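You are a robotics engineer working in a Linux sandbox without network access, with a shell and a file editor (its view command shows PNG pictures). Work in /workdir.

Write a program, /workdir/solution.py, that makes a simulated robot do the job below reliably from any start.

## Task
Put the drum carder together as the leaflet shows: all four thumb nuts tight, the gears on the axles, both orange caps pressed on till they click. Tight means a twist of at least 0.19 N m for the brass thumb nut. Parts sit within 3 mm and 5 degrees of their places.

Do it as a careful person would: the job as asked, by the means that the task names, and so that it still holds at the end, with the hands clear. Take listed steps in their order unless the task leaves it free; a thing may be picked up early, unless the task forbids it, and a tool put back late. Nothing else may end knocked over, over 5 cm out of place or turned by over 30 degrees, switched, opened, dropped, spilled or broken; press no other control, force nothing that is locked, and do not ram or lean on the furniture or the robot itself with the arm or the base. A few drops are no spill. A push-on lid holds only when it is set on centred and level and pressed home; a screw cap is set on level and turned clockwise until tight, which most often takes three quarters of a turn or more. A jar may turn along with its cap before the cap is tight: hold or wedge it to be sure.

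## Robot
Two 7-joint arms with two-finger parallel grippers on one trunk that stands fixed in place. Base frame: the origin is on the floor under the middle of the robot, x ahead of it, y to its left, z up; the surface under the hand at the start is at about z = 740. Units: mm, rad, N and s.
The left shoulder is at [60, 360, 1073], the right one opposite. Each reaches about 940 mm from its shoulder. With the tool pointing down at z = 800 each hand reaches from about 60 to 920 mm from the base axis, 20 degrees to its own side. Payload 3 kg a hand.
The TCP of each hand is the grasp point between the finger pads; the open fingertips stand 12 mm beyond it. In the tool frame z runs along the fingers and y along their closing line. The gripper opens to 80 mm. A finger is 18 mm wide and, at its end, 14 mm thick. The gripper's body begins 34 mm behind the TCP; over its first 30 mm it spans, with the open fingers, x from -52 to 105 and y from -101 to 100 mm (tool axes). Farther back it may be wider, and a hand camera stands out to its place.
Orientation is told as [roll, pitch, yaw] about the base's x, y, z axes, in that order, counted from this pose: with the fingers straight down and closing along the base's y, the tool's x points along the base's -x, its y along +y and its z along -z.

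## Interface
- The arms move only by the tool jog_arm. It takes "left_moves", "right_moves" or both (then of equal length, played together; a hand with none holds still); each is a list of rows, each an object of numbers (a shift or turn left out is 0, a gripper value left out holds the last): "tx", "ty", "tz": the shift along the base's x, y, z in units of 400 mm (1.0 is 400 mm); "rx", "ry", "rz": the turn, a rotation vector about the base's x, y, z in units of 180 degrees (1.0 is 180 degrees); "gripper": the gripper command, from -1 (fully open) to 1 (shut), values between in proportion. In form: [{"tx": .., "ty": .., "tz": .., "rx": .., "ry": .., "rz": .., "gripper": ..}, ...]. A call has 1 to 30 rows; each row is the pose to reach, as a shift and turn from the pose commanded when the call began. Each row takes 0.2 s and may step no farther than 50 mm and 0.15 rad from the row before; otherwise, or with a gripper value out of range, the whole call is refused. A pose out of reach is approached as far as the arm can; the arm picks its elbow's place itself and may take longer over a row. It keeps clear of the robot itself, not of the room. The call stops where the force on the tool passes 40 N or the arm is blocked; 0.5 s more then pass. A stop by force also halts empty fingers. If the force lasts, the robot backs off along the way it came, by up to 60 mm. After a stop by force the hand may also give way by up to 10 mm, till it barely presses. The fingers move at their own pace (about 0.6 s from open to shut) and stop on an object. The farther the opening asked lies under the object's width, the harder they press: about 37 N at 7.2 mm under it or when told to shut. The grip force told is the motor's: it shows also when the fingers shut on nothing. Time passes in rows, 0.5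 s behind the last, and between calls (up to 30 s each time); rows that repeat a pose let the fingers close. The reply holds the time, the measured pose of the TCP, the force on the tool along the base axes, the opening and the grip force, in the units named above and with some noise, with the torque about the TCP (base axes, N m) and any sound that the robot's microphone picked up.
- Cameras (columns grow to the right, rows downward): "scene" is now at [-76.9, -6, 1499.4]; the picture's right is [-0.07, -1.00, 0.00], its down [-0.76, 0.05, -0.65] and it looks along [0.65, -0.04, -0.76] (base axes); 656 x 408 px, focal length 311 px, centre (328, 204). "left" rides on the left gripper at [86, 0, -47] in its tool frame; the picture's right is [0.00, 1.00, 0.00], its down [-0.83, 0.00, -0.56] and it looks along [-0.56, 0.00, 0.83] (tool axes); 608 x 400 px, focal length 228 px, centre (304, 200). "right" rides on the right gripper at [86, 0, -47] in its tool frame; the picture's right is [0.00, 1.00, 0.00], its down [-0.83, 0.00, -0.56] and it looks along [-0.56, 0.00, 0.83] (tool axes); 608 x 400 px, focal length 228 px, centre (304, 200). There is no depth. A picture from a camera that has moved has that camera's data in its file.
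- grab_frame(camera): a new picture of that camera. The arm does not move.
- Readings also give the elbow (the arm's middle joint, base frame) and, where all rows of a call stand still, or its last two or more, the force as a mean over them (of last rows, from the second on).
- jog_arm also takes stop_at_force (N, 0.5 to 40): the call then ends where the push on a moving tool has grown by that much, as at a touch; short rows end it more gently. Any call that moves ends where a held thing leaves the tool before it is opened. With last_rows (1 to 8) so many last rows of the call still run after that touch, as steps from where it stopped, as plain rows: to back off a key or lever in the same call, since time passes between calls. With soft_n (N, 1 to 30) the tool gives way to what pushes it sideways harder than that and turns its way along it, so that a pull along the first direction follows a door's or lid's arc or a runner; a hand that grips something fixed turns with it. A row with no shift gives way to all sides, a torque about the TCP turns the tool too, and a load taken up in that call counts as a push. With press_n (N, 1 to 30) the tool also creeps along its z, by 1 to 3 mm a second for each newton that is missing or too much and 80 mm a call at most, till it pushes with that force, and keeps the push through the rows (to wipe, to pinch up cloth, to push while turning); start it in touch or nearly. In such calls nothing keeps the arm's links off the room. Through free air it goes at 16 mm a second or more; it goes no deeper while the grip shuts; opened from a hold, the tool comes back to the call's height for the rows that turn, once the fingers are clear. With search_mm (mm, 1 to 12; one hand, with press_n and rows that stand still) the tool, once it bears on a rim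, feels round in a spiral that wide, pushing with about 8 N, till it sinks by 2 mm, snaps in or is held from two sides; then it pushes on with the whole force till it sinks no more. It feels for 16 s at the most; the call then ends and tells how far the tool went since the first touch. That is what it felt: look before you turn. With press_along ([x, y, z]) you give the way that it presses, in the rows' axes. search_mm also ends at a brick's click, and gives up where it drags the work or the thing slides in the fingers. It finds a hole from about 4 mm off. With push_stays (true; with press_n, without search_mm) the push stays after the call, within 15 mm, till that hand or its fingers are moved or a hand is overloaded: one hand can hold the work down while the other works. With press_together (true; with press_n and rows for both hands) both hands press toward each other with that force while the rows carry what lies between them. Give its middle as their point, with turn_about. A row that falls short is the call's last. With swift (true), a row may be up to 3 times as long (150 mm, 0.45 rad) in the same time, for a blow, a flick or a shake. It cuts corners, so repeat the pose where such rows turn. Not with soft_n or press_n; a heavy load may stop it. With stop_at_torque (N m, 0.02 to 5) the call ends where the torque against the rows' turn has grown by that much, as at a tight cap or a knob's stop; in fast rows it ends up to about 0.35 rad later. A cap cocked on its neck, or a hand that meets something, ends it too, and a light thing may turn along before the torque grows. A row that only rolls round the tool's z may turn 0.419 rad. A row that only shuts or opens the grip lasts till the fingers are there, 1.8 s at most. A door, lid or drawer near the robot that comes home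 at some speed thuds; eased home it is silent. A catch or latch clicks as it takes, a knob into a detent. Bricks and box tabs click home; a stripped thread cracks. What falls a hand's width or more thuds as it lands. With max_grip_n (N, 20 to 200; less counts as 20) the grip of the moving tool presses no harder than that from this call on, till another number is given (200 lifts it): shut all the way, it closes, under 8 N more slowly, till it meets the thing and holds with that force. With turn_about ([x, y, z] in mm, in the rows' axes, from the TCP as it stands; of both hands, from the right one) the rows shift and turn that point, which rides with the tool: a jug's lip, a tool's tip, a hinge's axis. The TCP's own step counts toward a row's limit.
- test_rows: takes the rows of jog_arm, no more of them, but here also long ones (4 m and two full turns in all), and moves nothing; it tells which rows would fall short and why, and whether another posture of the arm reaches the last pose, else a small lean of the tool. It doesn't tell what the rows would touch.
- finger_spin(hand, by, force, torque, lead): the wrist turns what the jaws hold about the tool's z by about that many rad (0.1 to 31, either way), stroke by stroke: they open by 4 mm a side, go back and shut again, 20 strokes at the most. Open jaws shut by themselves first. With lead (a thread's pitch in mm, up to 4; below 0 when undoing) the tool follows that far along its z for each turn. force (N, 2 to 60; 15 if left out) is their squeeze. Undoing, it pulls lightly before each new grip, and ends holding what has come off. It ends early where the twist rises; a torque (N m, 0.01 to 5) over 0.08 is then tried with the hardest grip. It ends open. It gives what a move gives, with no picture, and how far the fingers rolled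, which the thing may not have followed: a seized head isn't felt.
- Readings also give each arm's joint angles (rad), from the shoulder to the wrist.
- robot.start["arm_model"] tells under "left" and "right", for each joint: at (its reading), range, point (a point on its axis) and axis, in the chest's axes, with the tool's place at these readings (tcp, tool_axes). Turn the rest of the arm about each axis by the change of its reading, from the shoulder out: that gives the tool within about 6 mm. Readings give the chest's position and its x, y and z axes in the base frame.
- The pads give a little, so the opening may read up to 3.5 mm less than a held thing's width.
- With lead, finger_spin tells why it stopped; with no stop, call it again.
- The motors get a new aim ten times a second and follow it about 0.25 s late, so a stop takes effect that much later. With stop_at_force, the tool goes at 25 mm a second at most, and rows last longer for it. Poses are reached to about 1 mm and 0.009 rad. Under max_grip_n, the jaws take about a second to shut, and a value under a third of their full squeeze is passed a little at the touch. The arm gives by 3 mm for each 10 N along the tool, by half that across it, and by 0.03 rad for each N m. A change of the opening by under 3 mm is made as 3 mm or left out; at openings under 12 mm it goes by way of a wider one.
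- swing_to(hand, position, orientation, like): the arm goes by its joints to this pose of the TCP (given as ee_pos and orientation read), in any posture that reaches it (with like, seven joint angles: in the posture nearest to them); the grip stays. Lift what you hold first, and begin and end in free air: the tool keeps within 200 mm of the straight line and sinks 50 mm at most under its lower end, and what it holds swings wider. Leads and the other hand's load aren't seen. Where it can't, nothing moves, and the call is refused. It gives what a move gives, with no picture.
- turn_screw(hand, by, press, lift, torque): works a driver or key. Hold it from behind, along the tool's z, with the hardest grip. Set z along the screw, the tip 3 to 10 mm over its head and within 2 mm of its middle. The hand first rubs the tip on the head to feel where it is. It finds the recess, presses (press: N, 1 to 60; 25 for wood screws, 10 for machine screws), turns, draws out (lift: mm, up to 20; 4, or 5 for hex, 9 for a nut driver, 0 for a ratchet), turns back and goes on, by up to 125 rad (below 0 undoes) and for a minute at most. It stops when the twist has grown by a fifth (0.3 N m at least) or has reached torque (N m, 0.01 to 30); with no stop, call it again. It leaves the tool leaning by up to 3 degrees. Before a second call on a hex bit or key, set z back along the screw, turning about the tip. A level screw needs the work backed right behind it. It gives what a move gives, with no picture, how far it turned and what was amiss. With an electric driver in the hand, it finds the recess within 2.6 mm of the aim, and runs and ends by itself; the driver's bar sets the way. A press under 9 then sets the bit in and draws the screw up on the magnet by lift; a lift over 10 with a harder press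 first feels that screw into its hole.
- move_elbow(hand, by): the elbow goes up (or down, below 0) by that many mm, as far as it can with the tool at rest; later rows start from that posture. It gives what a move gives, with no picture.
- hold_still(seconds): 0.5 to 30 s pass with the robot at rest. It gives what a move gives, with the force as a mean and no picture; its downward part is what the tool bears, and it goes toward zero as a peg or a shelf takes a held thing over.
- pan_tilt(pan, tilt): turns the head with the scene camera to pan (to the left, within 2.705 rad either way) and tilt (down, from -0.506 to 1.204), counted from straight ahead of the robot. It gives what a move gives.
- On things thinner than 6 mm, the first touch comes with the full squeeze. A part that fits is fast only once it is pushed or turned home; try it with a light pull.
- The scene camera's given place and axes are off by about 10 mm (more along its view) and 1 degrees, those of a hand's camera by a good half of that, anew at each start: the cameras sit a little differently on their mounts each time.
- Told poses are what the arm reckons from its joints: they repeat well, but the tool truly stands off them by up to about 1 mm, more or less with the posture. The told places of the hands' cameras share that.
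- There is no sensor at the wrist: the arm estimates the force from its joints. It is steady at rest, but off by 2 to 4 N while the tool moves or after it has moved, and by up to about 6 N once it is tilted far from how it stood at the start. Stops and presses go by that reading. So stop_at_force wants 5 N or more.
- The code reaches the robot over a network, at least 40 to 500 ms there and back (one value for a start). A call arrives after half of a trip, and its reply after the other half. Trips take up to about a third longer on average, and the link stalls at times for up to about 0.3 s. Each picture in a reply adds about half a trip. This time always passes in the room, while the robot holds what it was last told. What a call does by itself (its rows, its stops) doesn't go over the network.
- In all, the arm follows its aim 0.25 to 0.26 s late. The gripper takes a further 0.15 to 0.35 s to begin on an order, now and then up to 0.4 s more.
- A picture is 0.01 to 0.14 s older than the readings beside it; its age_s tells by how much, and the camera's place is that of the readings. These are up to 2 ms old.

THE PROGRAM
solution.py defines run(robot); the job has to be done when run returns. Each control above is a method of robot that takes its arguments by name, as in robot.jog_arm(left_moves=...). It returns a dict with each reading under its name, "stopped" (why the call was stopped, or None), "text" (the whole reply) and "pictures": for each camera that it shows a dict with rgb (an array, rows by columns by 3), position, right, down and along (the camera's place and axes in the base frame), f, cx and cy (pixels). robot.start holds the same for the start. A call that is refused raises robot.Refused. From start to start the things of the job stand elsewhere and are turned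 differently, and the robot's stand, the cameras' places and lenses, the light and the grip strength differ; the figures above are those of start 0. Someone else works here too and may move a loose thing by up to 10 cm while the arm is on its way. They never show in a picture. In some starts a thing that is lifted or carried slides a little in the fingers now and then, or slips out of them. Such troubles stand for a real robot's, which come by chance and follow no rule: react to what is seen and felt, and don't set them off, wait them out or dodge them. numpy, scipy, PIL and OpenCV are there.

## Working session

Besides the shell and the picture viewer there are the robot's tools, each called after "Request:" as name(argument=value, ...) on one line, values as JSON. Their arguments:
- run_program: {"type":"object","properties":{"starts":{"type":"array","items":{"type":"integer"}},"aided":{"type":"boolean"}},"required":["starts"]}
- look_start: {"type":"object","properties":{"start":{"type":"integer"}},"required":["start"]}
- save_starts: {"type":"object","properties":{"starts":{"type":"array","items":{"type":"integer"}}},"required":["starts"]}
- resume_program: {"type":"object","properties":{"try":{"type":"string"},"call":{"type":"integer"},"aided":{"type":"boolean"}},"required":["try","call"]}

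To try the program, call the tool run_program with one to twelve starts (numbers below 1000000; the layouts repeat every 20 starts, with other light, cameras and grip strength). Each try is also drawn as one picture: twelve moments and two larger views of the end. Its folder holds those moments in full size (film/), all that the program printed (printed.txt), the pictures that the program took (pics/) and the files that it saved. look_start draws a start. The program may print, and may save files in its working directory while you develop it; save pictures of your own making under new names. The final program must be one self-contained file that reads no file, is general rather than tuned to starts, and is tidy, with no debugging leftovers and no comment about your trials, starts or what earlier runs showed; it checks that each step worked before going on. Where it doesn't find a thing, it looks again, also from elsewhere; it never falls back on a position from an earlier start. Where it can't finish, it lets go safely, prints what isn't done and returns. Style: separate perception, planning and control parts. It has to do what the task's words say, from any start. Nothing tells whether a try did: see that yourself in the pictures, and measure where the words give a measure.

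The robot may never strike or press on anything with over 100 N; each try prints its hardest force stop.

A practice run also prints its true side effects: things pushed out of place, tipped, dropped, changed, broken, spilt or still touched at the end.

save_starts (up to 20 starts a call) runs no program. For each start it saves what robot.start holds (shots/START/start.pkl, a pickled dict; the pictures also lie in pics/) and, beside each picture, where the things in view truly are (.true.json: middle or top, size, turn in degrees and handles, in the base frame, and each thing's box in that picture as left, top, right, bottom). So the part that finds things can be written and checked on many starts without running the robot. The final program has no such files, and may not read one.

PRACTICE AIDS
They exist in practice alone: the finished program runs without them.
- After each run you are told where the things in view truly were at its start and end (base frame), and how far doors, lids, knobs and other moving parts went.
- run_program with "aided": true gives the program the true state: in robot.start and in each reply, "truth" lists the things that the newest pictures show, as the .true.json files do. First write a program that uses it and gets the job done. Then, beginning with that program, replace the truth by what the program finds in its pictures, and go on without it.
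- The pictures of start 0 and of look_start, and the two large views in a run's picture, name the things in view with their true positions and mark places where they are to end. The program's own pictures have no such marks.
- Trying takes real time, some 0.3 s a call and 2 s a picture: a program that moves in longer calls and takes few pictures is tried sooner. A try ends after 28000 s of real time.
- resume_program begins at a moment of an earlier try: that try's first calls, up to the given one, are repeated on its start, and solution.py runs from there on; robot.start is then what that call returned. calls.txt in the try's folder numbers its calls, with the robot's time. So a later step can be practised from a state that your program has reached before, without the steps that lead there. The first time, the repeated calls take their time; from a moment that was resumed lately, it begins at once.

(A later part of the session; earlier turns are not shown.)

```bash
cd /workdir; cat dev/src/j_job.py dev/hooks.py dev/src/e_scene.py
```

```text
# =====================================================================================
# The job, in the leaflet's order
# =====================================================================================

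SEATED_MM = 2.5


class Job:
    def __init__(self, robot):
        self.scene = Scene()
        self.skills = Skills(Link(robot), self.scene)
        self.planner = Planner(self.scene, {side: arm.reach for side, arm in self.skills.arms.items()})
        self.searches = 0

    def get_bearings(self):
        """Calibrates both cameras and finds the kit, looking from new places till that has worked."""
        views, calibrated = {side: [] for side in MIRROR}, set()
        for offset in ((0, 0, 0), (60, 0, 30), (-20, 50, 60)):
            for side in ("right", "left"):
                views[side] += self.skills.survey(side, offset)
                if side not in calibrated and calibrate(self.skills.arms[side].camera, views[side]):
                    calibrated.add(side)
            both = views["left"] + views["right"]
            if len(calibrated) == 2 and (self.scene.board is not None or self.scene.find_board(both)):
                self.scene.take_stock(both)
                if self.scene.carder is not None:
                    return
        raise Setback("the kit is not made out")

    def find_again(self, part):
        """Looks for a lost part about the place where it was last, then all over the table."""
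        if part.last_seen is not None:
            views = self.skills.look_over(part.last_seen)
            if views and self.scene.search([part], views, part.last_seen[:2] + np.array([[-200], [200]])):
                return
        self.searches += 1
        offset = (40 * (self.searches % 3 - 1), 30 * (-1) ** self.searches, 0)
        views = self.skills.survey("right", offset) + self.skills.survey("left", offset)
        self.scene.follow_carder(views)
        if not self.scene.search([part], views):
            raise Setback(f"a {part.kind.name} is not found")

    def relay(self, parts):
        """A plan that sets one of the parts down where it is easier to take."""
        for part in parts:
            plan = self.planner.transfer([part], self.planner.spare_goals(part))
            if plan:
                return plan
        raise Setback(f"no way is found to take the {parts[0].kind.name}")

    def deliver(self, arm, put, ready=False):
        """Gets the load on to a seat or, failing that, down on the board. Returns the goal that it came to."""
        part = arm.load.part
        for attempt in range(7):
            try:
                if put and (ready or self.skills.size_up(arm, put)):
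                    self.skills.put_on(arm, put)
                    return put.goal
            except Setback:
                if arm.load is None:
                    raise
                self.planner.failures.append((arm.side, put.goal.pose() @ arm.load.hold.tool))
            seats = self.planner.seat_goals(part.kind) if put and put.goal.seat and attempt < 3 else []
            ready, put = False, (self.planner.placing(arm.side, part, arm.load.hold, seats)
                                 or self.planner.placing(arm.side, part, arm.load.hold, self.planner.spare_goals(part)))
        raise Setback(f"the {part.kind.name} can't be put down")

    def carry_out(self, plan, lifted=True):
        arm, part = self.skills.take_over(plan.side), plan.pick.part
        try:
            self.skills.take(arm, plan.pick, plan.hold)
        except Setback:
            if part.pose is not None and part.kind.alike(part.pose, plan.pick.pose):
                self.planner.failures.append((plan.side, plan.pick.pose @ plan.hold.tool))
            raise
        if lifted:
            self.skills.lift(arm)
        goal = self.deliver(arm, plan.put, ready=not lifted)
        self.skills.inspect(arm, part, goal)
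        if not part.kind.thread:
            self.note_if_seated(part)

    def note_if_seated(self, part):
        seat, out = self.scene.half_on(part) or (None, np.inf)
        if out < SEATED_MM:
            self.scene.mount(part, seat)

    def screw_down(self, part, seat):
        found = self.planner.spinning(seat)
        if found is None:
            raise Setback("no hand can turn the nut")
        side, tool = found
        arm = self.skills.take_over(side)
        try:
            self.skills.tighten(arm, part, seat, tool)
        except Setback:
            self.planner.failures.append(found)
            raise
        part.pose = self.scene.carder @ shift(*seat)
        self.skills.inspect(arm, part, Goal(self.scene.carder, shift(*seat), NUT.entry, seat=seat))
        self.note_if_seated(part)

    def advance(self, kind):
        """Does the next thing that the parts of a kind need."""
        for part in self.scene.loose(kind):
            if part.pose is None:
                return self.find_again(part)
        for part in self.scene.loose(kind):
            seat, out = self.scene.half_on(part) or (None, None)
            if seat and kind.thread and out < kind.thread + 3.5:
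                return self.screw_down(part, seat)
            plan = seat and self.planner.transfer([part], [self.planner.home_goal(part, seat, out)], lifted=False)
            if plan:
                return self.carry_out(plan, lifted=False)
        level = [part for part in self.scene.loose(kind) if kind.racks or angle(part.pose[:3, 2], EZ) < 6]
        return self.carry_out(self.planner.transfer(level, self.planner.seat_goals(kind)) or self.relay(self.scene.loose(kind)))

    def persist(self, step, wanting, tries):
        """Repeats a step while something is wanting. Returns the last setback, if there was one."""
        trouble = None
        for _ in range(tries):
            try:
                if wanting():
                    step()
            except Setback as setback:
                trouble = setback
                if any(arm.load for arm in self.skills.arms.values()):
                    raise
        return trouble

    def assemble(self):
        self.get_bearings()
        for nut in self.scene.loose(NUT):
            self.persist(lambda: self.carry_out(self.relay([nut])), lambda: nut.pose is not None and self.planner.hemmed_in(nut), 2)
        for kind in STEPS:
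            trouble = self.persist(lambda: self.advance(kind), lambda: self.scene.loose(kind), 8 + 4 * len(kind.seats))
            if self.scene.loose(kind):
                raise trouble or Setback(f"the {kind.name} does not stay in its seat")

    def clear_hands(self):
        """Sets down what a hand still holds, right where it is, and parks both."""
        for arm in self.skills.arms.values():
            with contextlib.suppress(Setback):
                if arm.load:
                    arm.move(raised(arm.aim, TABLE_Z - arm.aim[2, 3]), step=5, stop_at_force=TOUCH_N)
                    self.skills.let_go(arm)
            with contextlib.suppress(Setback):
                self.skills.park(arm)


def run(robot):
    job = Job(robot)
    try:
        job.assemble()
    except Setback as setback:
        print(f"Stopped: {setback}.")
    finally:
        job.clear_hands()
    missing = [part.kind.name for part in job.scene.parts if not part.seat]
    print("Not on the carder: " + ", ".join(missing) + "." if missing else "The drum carder is put together.")


# ---------------- development hooks (not part of the final program)
import os, pickle, time, traceback
np.set_printoptions(precision=1, suppress=True, linewidth=200)
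_LOG = open('log.txt', 'a'); _J = {}; _VIEWS = []
def log(*a):
    j = _J.get('job'); _LOG.write(f"{j.skills.link.state['time'] if j else 0:7.1f} #{_J.get('calls', 0):<4d} " + ' '.join(map(str, a)) + '\n'); _LOG.flush()
def _tw(A, B):
    t = twist_between(A, B); return np.r_[t[:3], np.degrees(t[3:])]
def _rel(F, T): return _tw(np.eye(4), inverse(F) @ T)
def _td(T, F):
    l, y = lean_and_yaw(inverse(F) @ T); return f"{np.round((inverse(F) @ T)[:3, 3]).astype(int)} y{y:.0f} l{np.degrees(l[:2]).round().astype(int)}"
def _wrap(owner, name, before=None, after=None):
    f = getattr(owner, name) if not isinstance(owner, dict) else owner[name]
    def g(*a, **k):
        t = time.process_time(); memo = before(*a, **k) if before else None
        try: r = f(*a, **k)
        except Setback as e:
            if not getattr(e, 'told', 0): e.told = 1; log('!! SETBACK in', name, ':', str(e)[:200])
            raise
        if after: after(r, memo, time.process_time() - t, *a, **k)
        return r
    if isinstance(owner, dict): owner[name] = g
    else: setattr(owner, name, g)
def _act(r, m, t, link, control, **k):
    _J['calls'] = _J.get('calls', 0) + 1; st = link.state
    heard = re.search(r'heard:.*', st['text'])
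    if heard: log('   HEARD', heard[0][:100])
    if st['stopped'] and not re.search('changed by as much as was asked', st['stopped']): log('   stopped:', st['stopped'][:260])
    if control != 'jog_arm': log('   ', control, st.get('fingers rolled'), st.get(k.get('hand', 'left') + '_torque'), st.get(k.get('hand', 'left') + '_ee_pos'), st.get(k.get('hand', 'left') + '_width'))
    for s in ('left', 'right'):
        if np.linalg.norm(st[s + '_force']) > 12 and not _J.get('quiet'): log('   force', s, st[s + '_force'])
_wrap(Link, 'act', after=_act)
def _look(v, m, t, arm):
    _J['calls'] = _J.get('calls', 0) + 1; v.name = len(_VIEWS)
    _VIEWS.append(dict(side=arm.side, told=v.told, width=v.width, err=arm.camera.error, call=_J['calls'], time=arm.link.state['time'], load=arm.load and (arm.load.part.kind.name, arm.load.pose), scene=_scene_data()))
    pickle.dump(_VIEWS[-1], open('views.pkl', 'ab'))
_wrap(Arm, 'look', after=_look)
def _moved(r, m, t, arm, *poses, **k):
    d = gap(poses[-1], arm.tool)
    if not r and 'press_n' not in k and (d[0] > 4 or d[1] > 2) and not _J.get('quiet'): log('   off by', np.array(d), arm.side, np.array(arm.reading('joint angles')).round(2).tolist(), np.round(arm.reach.posture(poses[-1]), 2).tolist())
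_wrap(Arm, 'move', after=_moved)
_wrap(Arm, 'go'); _wrap(Skills, 'travel'); _wrap(Skills, 'put_on'); _wrap(Skills, 'take'); _wrap(Job, 'advance'); _wrap(Job, 'relay'); _wrap(Skills, 'size_up')
def _scene_data():
    sc = _J['job'].scene
    return dict(board=sc.board, base=sc.base.pose, parts=[(p.pose, p.seat, p.last_seen) for p in sc.parts])
def _checkpoint():
    j = _J['job']; A = j.skills.arms
    if any(a.load for a in A.values()): return
    os.makedirs('/workdir/dev/ckpt', exist_ok=True); st = j.skills.link.state
    key = '%.1f_%.0f' % (st['time'], st['left_ee_pos'][0] + st['right_ee_pos'][1])
    pickle.dump(dict(scene=_scene_data(), calls=_J.get('calls', 0), arms={s: (a.aim, a.camera.error, a.easy_posture) for s, a in A.items()}, model=_J['model']), open(f'/workdir/dev/ckpt/{key}.pkl', 'wb'))
def _plan(job, plan, lifted=True):
    sc = job.scene; g = plan.put.goal
    log('PLAN', plan.pick.part.kind.name, plan.side, 'pick', _td(plan.pick.pose @ plan.hold.tool, sc.board), 'o%.0f' % plan.pick.opening, '| put', _td(g.pose() @ plan.hold.tool, g.frame), 'short', plan.put.short, 'bs', plan.put.backstop, 'seat' if g.seat else 'SPARE', '' if lifted else 'HOME')
_wrap(Job, 'carry_out', before=_plan)
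_wrap(Job, 'advance', before=lambda job, kind: (_checkpoint(), log('==', kind.name)))
_wrap(Job, 'find_again', before=lambda job, part: log('FIND AGAIN', part.kind.name, part.last_seen), after=lambda r, m, t, job, part: log('  found', _rel(job.scene.board, part.pose), 'cpu %.0f' % t))
_wrap(Job, 'screw_down', before=lambda job, part, seat: log('SCREW', seat))
_wrap(Planner, 'transfer', after=lambda r, m, t, *a, **k: (t > 8 or not r) and a[1] and log('  planner cpu %.0f' % t, bool(r)))
_wrap(Planner, 'placing', after=lambda r, m, t, pl, side, part, hold, goals: goals and log('  placing', r and (_td(r.goal.pose() @ hold.tool, r.goal.frame), r.short, r.goal.seat)))
_wrap(Scene, 'take_stock', after=lambda r, m, t, sc, v: log('stock', r, 'cpu %.0f' % t, _tw(np.eye(4), sc.board), [p.kind.name for p in sc.parts if p.pose is None]))
_wrap(globals(), 'calibrate', after=lambda r, m, t, c, v: log('calibrate', r, c.error[:3], np.degrees(c.error[3:]), 'cpu %.0f' % t))
def _rating(r, m, t, sc, *a): _J['rating'] = r[1]
_wrap(Scene, 'settle', after=_rating); _wrap(Scene, 'trace', after=_rating)
_wrap(Scene, 'trace', after=lambda r, m, t, sc, part, starts, v: log('   trace', len(starts), 'r%.2f' % r[1], _rel(sc.carder, r[0]), 'v', v[-1].name))
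_wrap(Scene, 'search', after=lambda r, m, t, sc, parts, v, *a: log('   search', parts[0].kind.name, r, 'cpu %.0f' % t))
_wrap(Scene, 'follow', before=lambda sc, p, v: p.pose, after=lambda r, m, t, sc, p, v: log('   follow', r and _tw(m, p.pose), 'r%.2f' % _J['rating'], 'v', v[-1].name))
def _fit(r, m, t, shape, *a, **k):
    if _J.get('job') and shape is _J['job'].scene.assembly: _J['cscore'] = max(_J.get('cscore', 0), r.score)
_wrap(globals(), 'fit_edges', after=_fit)
def _fc(sc, v): _J['cscore'] = 0; return sc.carder
_wrap(Scene, 'follow_carder', before=_fc, after=lambda r, m, t, sc, v: log('   carder', r, _rel(m, sc.carder)[[0, 1, 2, 5]], 's%.2f' % _J['cscore'], 'v', v[-1].name, 'cpu %.0f' % t if t > 3 else ''))
_wrap(Scene, 'axle_shift', after=lambda r, *a: log('   axle shift %.1f' % r))
_wrap(Scene, 'mount', after=lambda r, m, t, sc, p, seat: log('MOUNTED', p.kind.name, seat))
_wrap(globals(), 'seen_in_hand', after=lambda r, m, t, shape, starts, v: log('   in hand', _tw(starts[0], r.pose)[[0, 2, 4]], 's%.2f' % r.score, r.count, len(starts), 'v', v[-1].name))
_wrap(Skills, 'check_grip', before=lambda sk, arm, part, hold, planned: log('   grip', arm.width, 'err', _tw(planned, inverse(arm.tool) @ part.pose)))
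def _where(arm, tag):
    g = _J.get('goal')
    if g and arm.load: log('  ', tag, _rel(g.frame @ pose(g.place[:3, 3]), arm.tool @ arm.load.pose @ pose(rotation=g.place[:3, :3].T)), 'F', arm.force)
_wrap(Skills, 'put_on', before=lambda sk, arm, put: _J.update(goal=put.goal), after=lambda *a: _J.update(goal=None))
_wrap(Skills, 'line_up', after=lambda r, m, t, sk, arm, g: _where(arm, 'lined up'))
_wrap(Arm, 'feel_in', before=lambda arm, *a: _where(arm, 'CAUGHT'), after=lambda r, m, t, arm, *a: _where(arm, 'felt'))
_wrap(Skills, 'let_go', before=lambda sk, arm: _where(arm, 'letting go'))
def _snap(sk, arm, g): _J['quiet'] = _J['push'] = 1
_wrap(Skills, 'snap_on', before=_snap, after=lambda *a: _J.update(quiet=0, push=0))
_wrap(Arm, 'move', after=lambda r, m, t, arm, *a, **k: _J.get('push') and _where(arm, 'push'))
_run, _init, _bearings = run, Job.__init__, Job.get_bearings
def _job_init(job, robot):
    st = robot.start; state = None
    if st['time'] > 0:
        state = pickle.load(open('/workdir/dev/ckpt/%.1f_%.0f.pkl' % (st['time'], st['left_ee_pos'][0] + st['right_ee_pos'][1]), 'rb'))
        st.setdefault('arm_model', state['model']); st['arm_model'] = state['model']
    _init(job, robot); _J.update(job=job, model=st['arm_model'])
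    if state:
        sc, d = job.scene, state['scene']; sc.board, sc.base.pose = d['board'], d['base']; _J['calls'] = state['calls']
        for p, (T, seat, last) in zip(sc.parts, d['parts']):
            p.pose, p.last_seen = T, last
            if seat: sc.mount(p, seat)
        for s, a in job.skills.arms.items(): a.aim, a.camera.error, a.easy_posture = state['arms'][s]
        job.get_bearings = lambda: None
Job.__init__ = _job_init
def run(robot):
    try: _run(robot)
    except Exception: log(traceback.format_exc()); print(traceback.format_exc()[-400:])
    log('END')


# =====================================================================================
# Perception: what stands where
# =====================================================================================

TABLE_Z = 740.0
WORK_AREA = np.array([[220.0, -520.0], [900.0, 560.0]])
SURE, CERTAIN = 0.5, 0.68


@dataclass(eq=False)
class Part:
    kind: Kind
    pose: np.ndarray = None     # in the base frame; None while it is lost or held
    seat: tuple = None          # its place in the carder, once it is on
    last_seen: np.ndarray = None


def squared(T):
    """The pose with the axis that stands most nearly upright set quite upright."""
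    k = np.argmax(np.abs(T[2, :3]))
    return aligned(T, np.eye(3)[k], np.sign(T[2, k]) * EZ)


def nearest_views(views, point, most=8):
    showing = [view for view in views if view.shows(point[None])[0]]
    return sorted(showing, key=lambda view: np.linalg.norm(view.eye - point))[:most]


class Scene:
    """The board, the carder as far as it is built, and the loose parts."""

    def __init__(self):
        self.board, self.base, self.assembly = None, Part(BASE), BASE.shape
        self.parts = [Part(kind) for kind in STEPS for _ in kind.seats]

    @property
    def carder(self):
        return self.base.pose

    @property
    def mounted(self):
        return [part for part in self.parts if part.seat]

    def loose(self, kind):
        return [part for part in self.parts if part.kind is kind and not part.seat]

    def free_seats(self, kind):
        return [seat for seat in kind.seats if not any(part.kind is kind and part.seat == seat for part in self.parts)]

    def mount(self, part, seat):
        part.seat = seat
        part.pose = self.carder @ shift(*seat)
        self.assembly = Shape.joined([(BASE.shape, np.zeros(3))] + [(p.kind.shape, np.array(p.seat)) for p in self.mounted])

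    def half_on(self, part):
        """The free seat on which a loose part has made a start and how far out it stands, or None."""
        kind = part.kind
        for seat in self.free_seats(kind) if part.pose is not None and not part.seat else ():
            out = (apply(inverse(self.carder), part.pose[:3, 3]) - seat) @ kind.way
            there = self.carder @ pose(seat + out * np.array(kind.way))
            if -4 < out < kind.entry - 2 and any(kind.alike(there @ T, part.pose, 4, 10) for T in [np.eye(4), *kind.turns]):
                return seat, out
        return None

    def move_carder(self, T):
        for part in [part for part in self.parts if part.seat or self.half_on(part)]:
            part.pose = T @ inverse(self.carder) @ part.pose
        self.base.pose = T

    def fixtures(self):
        return [(BOARD, self.board), (TABLE, self.board), (LEAFLET, self.board @ LEAFLET_ON_BOARD), (RACKS, self.board)]

    def things(self, *without):
        """Shapes and poses of the parts. To leave out the base is to leave out the whole carder."""
        without = list(without) + (self.mounted if self.base in without else [])
        return [(p.kind.shape, p.pose) for p in [self.base] + self.parts if p.pose is not None and p not in without]

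    def screens(self, *without):
        """All that can hide a thing from a camera."""
        return self.things(*without) + self.fixtures()

    def height_over_ground(self, shape, T):
        return min(fixture.distance(apply(inverse(F) @ T, shape.points)).min() for fixture, F in self.fixtures())

    def ground_under(self, shape, T):
        """The height of the board if the shape lies wholly over it, else that of the table."""
        over_board = BOARD.distance(apply(inverse(self.board) @ T, shape.points) * [1, 1, 0] - EZ) < 0
        return self.board[2, 3] - (0 if over_board.all() else BOARD_THICKNESS)

    def on_even_ground(self, shape, T):
        """Whether there is no rack and no edge of the board under the shape."""
        points = apply(inverse(self.board) @ T, shape.points) * [1, 1, 0]
        over_board = BOARD.distance(points - EZ) < 0
        return over_board.all() == over_board.any() and RACKS.distance(points + EZ).min() > 0

    def rate(self, shape, fit, views, others):
        """How far a fit can be trusted: right ones come near 1, wrong ones stay under SURE."""
        if fit.count < 25:
            return 0.0
        return fit.score * min(1.0, 0.4 + 1.2 * colour_match(shape, fit.pose, views, others))

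    def settle(self, part, start, views, slack=(6, 6, 3, 12, 12, 10)):
        """The pose near start at which a loose part fits the pictures best, and its rating."""
        shape, others = part.kind.shape, self.screens(part)
        views = nearest_views(views, apply(start, shape.centre))
        fit = fit_edges(shape, start, views, self.things(part), slack, (6, 4, 2))
        level = squared(fit.pose)
        if gap(level, fit.pose)[1] < (12 if self.on_even_ground(shape, fit.pose) and part.kind.leanings else 4):
            fit = fit_edges(shape, level, views, others, (3, 3, 1, 0.1, 0.1, 5), (3, 2))
        floating = max(0.0, abs(self.height_over_ground(shape, fit.pose)) - 2)
        return fit.pose, self.rate(shape, fit, views, others) - 0.03 * min(floating, 6)

    def guesses(self, part, shape, rests, views, area, most):
        """Likely poses of a shape in an area, out of the given poses of rest."""
        heights = np.concatenate([apply(rest, shape.points)[:, 2] for rest in rests])
        volume = Volume(views, np.r_[area[0] - shape.radius, heights.min()], np.r_[area[1] + shape.radius, heights.max()],
                        {solid.colour for solid in shape.solids} - {None}, self.things(part))
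        chosen = []
        for _, T in sorted((m for rest in rests for m in volume.matches(shape, rest, most)), key=lambda m: -m[0]):
            if len(chosen) < most and not any(part.kind.alike(T, other) for other in chosen):
                chosen.append(T)
        return chosen

    def search(self, parts, views, area=WORK_AREA, least=SURE):
        """Looks for lost parts of one kind all over an area. Sets the poses of those that are found."""
        kind, top = parts[0].kind, self.board[2, 3]
        rests = [moved(rest, EZ * (ground - apply(rest, kind.shape.points)[:, 2].min()))
                 for rest in kind.resting_poses() for ground in (top - BOARD_THICKNESS, top)]
        rests += [pose(EZ * (top + rack[2, 3])) for rack in kind.racks[:1]]
        guesses = self.guesses(parts[0], kind.shape, rests, views, area, 6 + 6 * len(parts))
        fits = sorted((self.settle(parts[0], T, views) for T in guesses), key=lambda fit: -fit[1])
        lost = list(parts)
        for T, rating in fits:
            centre = apply(T, kind.shape.centre)
            if lost and rating > least and all(shape.distance(apply(inverse(P), centre)) > 2 for shape, P in self.things()):
                lost.pop().pose = T
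        return not lost

    def find_board(self, views):
        """Finds the board by way of a part in its rack, and confirms it by the board's own outline."""
        for kind in (GUARD, BASE, LARGE_DRUM, WHITE_GEAR):
            part, rack = Part(kind), kind.racks[0]
            rest = shift(z=TABLE_Z + BOARD_THICKNESS + rack[2, 3])
            for guess in self.guesses(part, kind.shape, [rest], views, WORK_AREA, 3):
                anchor = fit_edges(kind.shape, guess, views, slack=(6, 6, 6, 0.1, 0.1, 10), reaches=(6, 4, 2))
                fit = fit_edges(BOARD, anchor.pose @ inverse(rack), views, slack=(8, 8, 2, 0.02, 0.02, 2), reaches=(10, 6, 3, 2))
                if anchor.score > SURE and fit.score > SURE:
                    self.board = fit.pose
                    return True
        return False

    def take_stock(self, views):
        """Finds the parts that are still lost, in their racks or elsewhere. Returns whether all are known."""
        kinds = {kind: [p for p in [self.base] + self.parts if p.kind is kind and p.pose is None] for kind in [BASE] + STEPS}
        racked = [(part, self.board @ rack) for kind, parts in kinds.items() for part, rack in zip(parts, kind.racks)
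                  if len(parts) == len(kind.racks)]
        for part, T in racked:
            part.pose = T
        for part, T in racked:
            found, rating = self.settle(part, T, views, (3, 3, 1, 0.1, 0.1, 2))
            part.pose = found if rating > SURE else None
        lost = [[part for part in parts if part.pose is None] for parts in kinds.values()]
        return all([self.search(parts, views) for parts in lost if parts])

    def follow_carder(self, views):
        """Measures the carder's pose anew, and searches about if it was moved. Returns whether it is known."""
        others = self.screens(self.base)

        def best_fit(starts):
            levelled = [shift(*T[:2, 3], self.board[2, 3] + BASE.racks[0][2, 3]) @ turn(EZ, heading(T[:3, 0])) for T in starts]
            return max((fit_edges(self.assembly, T, views, others, (6, 6, 1, 0.1, 0.1, 4), (6, 3, 2)) for T in levelled),
                       key=lambda fit: fit.score * (fit.count > 100))

        fit = best_fit([self.carder])
        if fit.score < CERTAIN:
            area = self.carder[:2, 3] + np.array([[-130], [130]])
            fit = best_fit([fit.pose] + self.guesses(self.base, self.assembly, [shift(z=self.carder[2, 3])], views, area, 5))
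        if fit.score > SURE and fit.count > 100:
            self.move_carder(fit.pose)
        return fit.score > SURE and fit.count > 100

    def axle_shift(self, seat, views):
        """How far beside a seat the tip of its axle lies, as a drum has some play in its bearings."""
        axle = np.array([seat[0], 0, AXLE_Z])
        parts = [part for part in self.mounted if part.seat[::2] == seat[::2]]
        shape = Shape.joined([(part.kind.shape, part.seat - axle) for part in parts])
        fit = fit_edges(shape, self.carder @ pose(axle), views, self.screens(*parts), (0.7, 1.5, 0.3, 0.05, 0.01, 0.7),
                        (3, 2), axes=self.carder[:3, :3])
        return apply(inverse(self.carder) @ fit.pose, AXLE_TIP * EY)[0] - seat[0] if fit.score > SURE else 0.0

    def trace(self, part, starts, views):
        """The pose, near one of the starts on the way to its seat, at which a part fits best, and its rating."""
        shape, way, others = part.kind.shape, np.abs(part.kind.way), self.screens(part)
        slack = np.r_[1.2 + 3 * way, 1.5 + 20 * way * (part.kind is BLACK_GEAR)]
        fits = [fit_edges(shape, T, views, others, slack, (4, 3, 2), axes=self.carder[:3, :3]) for T in starts]
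        return max(((fit.pose, self.rate(shape, fit, views, others)) for fit in fits), key=lambda found: found[1])

    def follow(self, part, views):
        """Measures a loose part's pose anew, and searches about if it was moved. Returns whether it is known."""
        before = part.pose
        found, rating = self.trace(part, [before], views) if self.half_on(part) else self.settle(part, before, views)
        part.pose, part.last_seen = found, before[:3, 3]
        if rating < CERTAIN:
            part.pose = None
            self.search([part], views, before[:2, 3] + np.array([[-130], [130]]), max(SURE, rating + 0.03))
        if part.pose is None and rating > SURE:
            part.pose = found
        return part.pose is not None


def seen_in_hand(shape, starts, views):
    """The best fit of a held shape, in the tool frame. It can slide and pivot between the pads only."""
    views = [view.from_hand() for view in views]
    return max((fit_edges(shape, T, views, slack=(4, 0.05, 4, 0.05, 5, 0.05), reaches=(8, 4, 2)) for T in starts),
               key=lambda fit: fit.score * (fit.count >= 15 * len(views)))
```

```bash
cd /workdir; sed -n 55,400p runs/027_start200/log.txt | cut -c1-170 | grep -v "carder True" | head -150
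```

```text
  216.4 #139     follow [-1.7  0.7 -0.4 -0.  -0.1  0.3] r0.75 v 47
  218.0 #141     follow [ 0.  -0.1  0.   6.8 -2.2 -0. ] r0.73 v 48
  223.1 #143     grip 40.0 err [ 0.2 -0.7 -0.   0.1 -0.1  0.1]
  223.1 #144     in hand [ 0.2 -0.3  0.2] s0.67 100 1 v 49
  225.8 #146  !! SETBACK in travel : the right hand has no safe way
  225.8 #146    placing ('[-51   0  59] y-90 l[-5  0]', np.float64(0.0), (-51.0, 0, 56.5))
  231.4 #151     in hand [ 0.4 -0.   0.2] s0.78 200 1 v 51
  234.1 #154     in hand [ 0.3 -0.   0.2] s0.78 300 1 v 52
  237.6 #157     lined up [-0.   0.1 29.5 -0.2 -0.2 -0.1] F [ 1.7 -1.1 -2.6]
  240.5 #158     letting go [ 0.3  0.2  0.2 -0.2 -0.2 -0.2] F [ 1.   0.1 -1.8]
  247.1 #166     trace 2 r0.77 [-51.7   0.2  57.1   0.5   0.   -0.3] v 55
  247.1 #166  MOUNTED small drum (-51.0, 0, 56.5)
  247.1 #166  == large drum
  247.1 #166  PLAN large drum right pick [231  34  79] y-180 l[0 0] o66 | put [18  0 84] y180 l[0 0] short 0.0 bs None seat 
  254.7 #172     search large drum False cpu 3
  254.7 #172     follow [ 1.3  0.  -1.9  0.1  0.3  0. ] r0.33 v 57
  259.2 #174     search large drum False cpu 4
  259.2 #174     follow [-0.3  0.1 -0.  -0.  -0.1  0.6] r0.25 v 58
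  267.9 #176     grip 50.0 err [ 0.1  0.2  0.6 -0.   0.1  0.1]
  267.9 #177     in hand [1.8 0.2 5.8] s0.71 170 1 v 59
  275.1 #184     in hand [ 0.9 -1.   5.7] s0.67 344 1 v 61
  275.1 #184    placing ('[15  0 84] y180 l[ 0 -4]', np.float64(0.0), (18.0, 0, 56.5))
  277.9 #188     in hand [-0.2  0.2 -4.5] s0.69 334 1 v 63
  279.6 #190     in hand [-0.5  0.4 -3.3] s0.72 510 1 v 64
  283.2 #193     lined up [ 0.2  0.1 54.9  0.  -0.1 -0.1] F [ 0.8 -0.2 -4. ]
  288.0 #194     letting go [ 0.7 -0.7  1.  -0.1 -0.1  0. ] F [ 1.  -0.7 -3.1]
  294.2 #202     trace 2 r0.75 [ 18.7   0.4  57.    1.3 -10.1  -1.5] v 67
  294.2 #202  MOUNTED large drum (18.0, 0, 56.5)
  294.2 #202  == bearing rail
  294.2 #202  PLAN bearing rail right pick [-176  -90   21] y-90 l[5 0] o30 | put [-81 -34  75] y180 l[ 0 -5] short 2.0 bs None seat 
  303.0 #207     follow [ 1.3  1.5 -1.8 -0.1 -0.1 -0.2] r0.94 v 69
  304.3 #209     follow [-0.1  0.  -0.  -0.  -0.  -0. ] r0.95 v 70
  308.9 #211     grip 13.8 err [-0.5 -0.1 -0.4 -0.1  0.1 -0.2]
  308.9 #212     in hand [-0.6 -1.3  1.2] s0.66 44 1 v 71
  318.6 #220     in hand [-1.2  2.  -1. ] s0.84 90 1 v 73
  320.2 #222     in hand [ 0.   0.4 -0.3] s0.89 138 1 v 74
  326.0 #225     lined up [-0.3 -0.4 41.9  0.1  0.2 -0.2] F [ 1.  -0.2 -1.4]
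  327.4 #226     CAUGHT [-0.1 -0.4 38.  -0.   0.2 -0.2] F [-0.3 -1.8 -0.9]
  330.9 #227     stopped: stopped in row 3 (right hand): it sank and bears again, or is held from two sides; the commanded pose is now the measured one
  330.9 #227     felt [ 0.6 -1.  21.1 -0.1 -0.1 -0.3] F [ 0.3 -0.2  0.1]
  332.0 #228     CAUGHT [ 0.6 -1.  21.1 -0.2 -0.1 -0.3] F [ 0.2 -0.6 -0.5]
  337.5 #229     stopped: stopped in row 3 (right hand): it sank and bears again, or is held from two sides; the commanded pose is now the measured one
  337.5 #229     felt [ 1.6 -1.7  8.7  0.4 -3.2 -0.6] F [ 1.1 -0.7  2.4]
  338.7 #230     CAUGHT [ 1.6 -1.7  8.4  0.4 -3.  -0.6] F [ 1.  -1.2  1.4]
  345.7 #231     stopped: stopped in row 3 (right hand): it sank and bears again, or is held from two sides; the commanded pose is now the measured one
  345.7 #231     felt [ 1.1 -1.5  7.5  0.2 -4.9 -0.6] F [ 0.5 -2.  -1.5]
  346.8 #232     CAUGHT [ 1.1 -1.3  7.5  0.4 -4.9 -0.5] F [ 0.7 -1.9 -1.4]
  364.0 #233     felt [ 2.7 -3.4  7.   0.1 -6.  -0.8] F [-7.5 -1.5  6.5]
  366.8 #234  !! SETBACK in put_on : the bearing rail does not go on
  366.8 #234    placing ('[-80  34  75] y180 l[ 0 -6]', np.float64(2.0), (0, 34.0, 69))
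  371.5 #240     in hand [ 2.7  5.5 -6. ] s0.77 92 1 v 76
  371.5 #240    placing None
  371.5 #240    placing ('[-176  -91   17] y-90 l[12  0]', np.float64(0.0), None)
  379.7 #246     in hand [-4.9  6.3 -3.5] s0.72 96 1 v 78
  379.7 #246    placing ('[-176  -88   19] y-90 l[15  0]', np.float64(0.0), None)
  382.8 #250     in hand [ 0.2 -1.1  1. ] s0.83 96 1 v 80
  384.3 #252     in hand [ 0.3 -1.5  1.3] s0.86 144 1 v 81
  387.6 #255     lined up [-0.4  0.9 12.2  0.   0.7 -0.2] F [-0.2 -1.3 -0.7]
  389.6 #256     letting go [-0.5  0.4 -2.1  0.1  0.7 -0.2] F [0.7 0.3 1.1]
  396.5 #264     follow [ 1.8  1.1 -0.9  0.  -0.1  0. ] r0.95 v 84
  396.5 #264  == bearing rail
  396.5 #264  PLAN bearing rail right pick [-178  -87   19] y-90 l[5 0] o23 | put [-81  34  75] y180 l[ 0 -5] short 2.0 bs None seat 
  400.7 #268     follow [ 0.3 -0.2  0.3 -0.  -0.  -0. ] r0.93 v 86
  402.3 #270     follow [-0.2  0.  -0.   0.  -0.  -0. ] r0.93 v 87
  406.6 #272     grip 13.8 err [-2.   0.  -3.  -0.6  0.3 -0.2]
  406.6 #273     in hand [-1.2 -0.8  1.1] s0.69 44 1 v 88
  416.3 #280     off by [4.1 0.7] right [0.42, 0.8, -0.06, 1.3, -0.03, 1.09, -0.84] [658.62, 1.1, -0.83]
  416.3 #281     in hand [-1.3  1.6 -0.7] s0.84 88 1 v 90
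  418.0 #283     in hand [ 0.2 -0.  -0.1] s0.88 132 1 v 91
  421.8 #286     lined up [-0.5  0.4 41.3  0.6  0.2 -0.3] F [-0.6 -1.4 -0.7]
  424.4 #287     CAUGHT [-0.  -0.5 21.   0.6 -0.1 -0.4] F [ 0.4 -0.2 -0.6]
  429.5 #288     stopped: stopped in row 3 (right hand): it sank and bears again, or is held from two sides; the commanded pose is now the measured one
  429.5 #288     felt [ 0.2  0.8 12.9  0.7 -0.7  0.7] F [-0.6 -0.6  0.5]
  430.7 #289     CAUGHT [ 0.2  0.8 12.7  0.7 -0.6  0.7] F [-0.6 -1.2  0. ]
  437.9 #290     stopped: stopped in row 3 (right hand): it sank and bears again, or is held from two sides; the commanded pose is now the measured one
  437.9 #290     felt [ 0.4  0.  10.2  1.4 -0.8  0.5] F [-0.2 -0.7  0.7]
  439.0 #291     CAUGHT [ 0.3  0.1 10.5  1.4 -0.7  0.5] F [-0.7 -1.2  0.6]
  449.3 #292     stopped: stopped in row 3 (right hand): it sank and bears again, or is held from two sides; the commanded pose is now the measured one
  449.3 #292     felt [ 0.8  0.1 10.5  1.5 -2.   0.7] F [-1.6 -1.5 -0.4]
  450.4 #293     CAUGHT [ 0.7  0.5 10.6  1.5 -1.8  0.8] F [-0.4 -1.  -1.1]
  456.1 #294     stopped: stopped in row 3 (right hand): it sank and bears again, or is held from two sides; the commanded pose is now the measured one
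  456.1 #294     felt [ 1.1  0.1  9.7  1.6 -1.6  0.9] F [ 0.7  0.  -0.7]
  458.7 #295  !! SETBACK in put_on : the bearing rail does not go on
  458.7 #295    placing ('[-78  34  73] y-180 l[ 0 -5]', np.float64(10.0), (0, 34.0, 69))
  461.7 #299     in hand [ 0.9 -3.7  2.3] s0.85 84 1 v 93
  463.3 #301     in hand [ 0.2 -0.1 -0. ] s0.90 126 1 v 94
  466.8 #304     lined up [-0.2  0.3 42.5 -0.1 -0.3 -0.1] F [ 0.9 -0.6 -0.3]
  468.1 #305     CAUGHT [-0.8  0.2 39.  -0.1 -0.3 -0.1] F [ 0.2 -1.4  0.2]
  471.0 #306     stopped: stopped in row 3 (right hand): it sank and bears again, or is held from two sides; the commanded pose is now the measured one
  471.0 #306     felt [ 0.8 -0.1 21.1  0.3  0.  -0.1] F [-0.7 -0.7  1.4]
  472.2 #307     CAUGHT [ 0.8 -0.1 21.1  0.3  0.  -0.1] F [ 0.  -0.7  1. ]
  478.1 #308     stopped: stopped in row 3 (right hand): it sank and bears again, or is held from two sides; the commanded pose is now the measured one
  478.1 #308     felt [ 1.  -0.7  8.   0.4 -2.3  0.3] F [ 1.  -0.6  1.1]
  478.1 #308     letting go [ 1.  -0.7  8.   0.4 -2.3  0.3] F [ 1.  -0.6  1.1]
  484.9 #316     trace 2 r0.92 [-0.3 33.9 82.   1.4 -5.7  0.3] v 97
  484.9 #316  == bearing rail
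  484.9 #316  PLAN bearing rail right pick [ 99  33 115] y180 l[2 0] o30 | put [77 34 83] y-180 l[ 1 -1] short 0.0 bs None seat HOME
  489.2 #320     trace 1 r0.93 [-0.4 34.  82.2  1.4 -5.7  0.2] v 99
  489.2 #320     follow [ 0.1  0.1  0.1  0.  -0.1 -0.1] r0.93 v 99
  490.5 #322     trace 1 r0.92 [-0.4 33.9 82.1  1.5 -5.7  0.3] v 100
  490.5 #322     follow [-0.1  0.1 -0.1 -0.  -0.   0.1] r0.92 v 100
  495.0 #324     grip 13.8 err [-0.4  0.2 -0.2  0.2  0.2 -0.1]
  495.0 #325     in hand [-0.6  0.  -1.3] s0.82 46 1 v 101
  498.4 #328     lined up [-0.3  0.5  5.3 -0.1  0.1 -0.1] F [ 0.  -0.9  0.9]
  499.9 #329     letting go [-0.3  0.4 -3.3 -0.1  0.1 -0.1] F [-0.2  0.4  1.4]
  506.7 #337     trace 2 r0.84 [ 0.1 33.8 67.   0.3 -2.2 -0.1] v 104
  506.7 #337  MOUNTED bearing rail (0, 34.0, 69)
  506.7 #337  == bearing rail
  506.7 #337  PLAN bearing rail right pick [-136  -93   23] y-90 l[35  0] o30 | put [-84 -34  77] y-180 l[  0 -35] short 0.0 bs None seat 
  516.6 #343     follow [ 1.3  1.2 -2.7 -0.1 -0.1 -0.2] r0.92 v 106
  518.2 #345     follow [-0. -0. -0.  0. -0.  0.] r0.93 v 107
  522.8 #347     grip 13.4 err [ 0.4 -0.4  0.  -0.3 -0.   0.1]
  522.8 #348     in hand [ 1.3 -2.   1.7] s0.67 64 1 v 108
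  532.9 #356     in hand [-0.7  1.6 -1.6] s0.78 128 1 v 110
  534.3 #358     in hand [-0.7  0.7 -0.6] s0.84 192 1 v 111
  538.0 #361     lined up [ 0.1  0.3 42.2  0.2  0.   0.3] F [ 1.5 -1.1 -1.6]
  539.2 #362     CAUGHT [ 0.1  0.1 39.4  0.1  0.   0.2] F [ 0.8 -0.2  0.3]
  543.7 #363     stopped: stopped in row 3 (right hand): it sank and bears again, or is held from two sides; the commanded pose is now the measured one
  543.7 #363     felt [ 2.7 -0.  22.8 -0.2 -0.9  0.2] F [ 0.7  0.1 -0.8]
  544.9 #364     CAUGHT [ 2.6  0.1 22.8 -0.2 -0.9  0.2] F [ 1.5  0.  -1.3]
  550.0 #365     stopped: stopped in row 3 (right hand): it sank and bears again, or is held from two sides; the commanded pose is now the measured one
  550.0 #365     felt [ 2.9  0.4  2.7 -0.2 -0.7  0.4] F [ 0.9  0.2 -0.8]
  550.0 #365     letting go [ 2.9  0.4  2.7 -0.2 -0.7  0.4] F [ 0.9  0.2 -0.8]
  556.1 #373     trace 2 r0.93 [  0.9 -34.1  69.   -0.9  -0.1   0.2] v 114
  556.1 #373  MOUNTED bearing rail (0, -34.0, 69)
  556.1 #373  == drum guard
  556.1 #373  PLAN drum guard right pick [-185 -163   22] y90 l[0 0] o30 | put [-76  36  90] y90 l[0 0] short 2.0 bs None seat 
  563.5 #377     follow [ 0.9  1.4 -2.2 -0.   0.   0. ] r0.83 v 116
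  565.0 #379     follow [ 0.1  0.1 -0.1 -0.   0.  -0. ] r0.83 v 117
  569.6 #381     grip 13.1 err [-0.1 -0.6 -0.2 -0.1 -0.1  0.2]
  569.6 #382     in hand [ 1.1 -1.3  2.8] s0.57 88 1 v 118
  575.9 #388     in hand [ 0.   0.4 -0.5] s0.64 176 1 v 120
  577.5 #390     in hand [ 0.   0.6 -0.8] s0.67 264 1 v 121
  581.1 #393     lined up [ 0.  -0.5 28.4 -0.1 -0.2 -0.1] F [-0.5  0.  -0.3]
  583.6 #394     CAUGHT [ 0.3  0.4  7.2 -0.1 -0.2 -0.1] F [ 0.4 -1.3 -1. ]
  587.5 #395     stopped: stopped in row 3 (right hand): it sank and bears again, or is held from two sides; the commanded pose is now the measured one
  587.5 #395     felt [ 1.2  0.5  0.3 -0.7  0.  -0.2] F [-0.4 -2.1  1.3]
  587.5 #395     letting go [ 1.2  0.5  0.3 -0.7  0.  -0.2] F [-0.4 -2.1  1.3]
  593.9 #403     trace 2 r0.86 [-75.8   0.1  81.1  -0.3  -2.8  -0.4] v 124
  593.9 #403  MOUNTED drum guard (-76.0, 0, 81)
  593.9 #403  == brush bar
  593.9 #403  PLAN brush bar right pick [-117 -163   20] y90 l[0 0] o30 | put [76 36 87] y90 l[0 0] short 4.0 bs None seat 
  600.7 #408     follow [ 1.   1.5 -2.3  0.  -0.  -0.1] r0.89 v 126
  602.3 #410     follow [ 0.1  0.1 -0.1  0.   0.  -0. ] r0.87 v 127
  606.9 #412     grip 13.1 err [ 0.3 -0.3 -0.6 -0.1  0.3  0.1]
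  606.9 #413     in hand [ 0.9  0.8 -0.3] s0.70 75 1 v 128
  614.6 #420     in hand [ 0.3 -0.6  0.8] s0.78 150 1 v 130
  616.2 #422     in hand [ 0.3 -0.6  0.8] s0.79 225 1 v 131
  619.8 #425     lined up [ 0.4  0.3 28.1  0.2  0.2  0.3] F [ 0.  -0.3 -1.6]
  622.4 #426     CAUGHT [-0.1  0.1  7.6  0.2  0.2  0.3] F [ 0.2 -0.8 -0.1]
```

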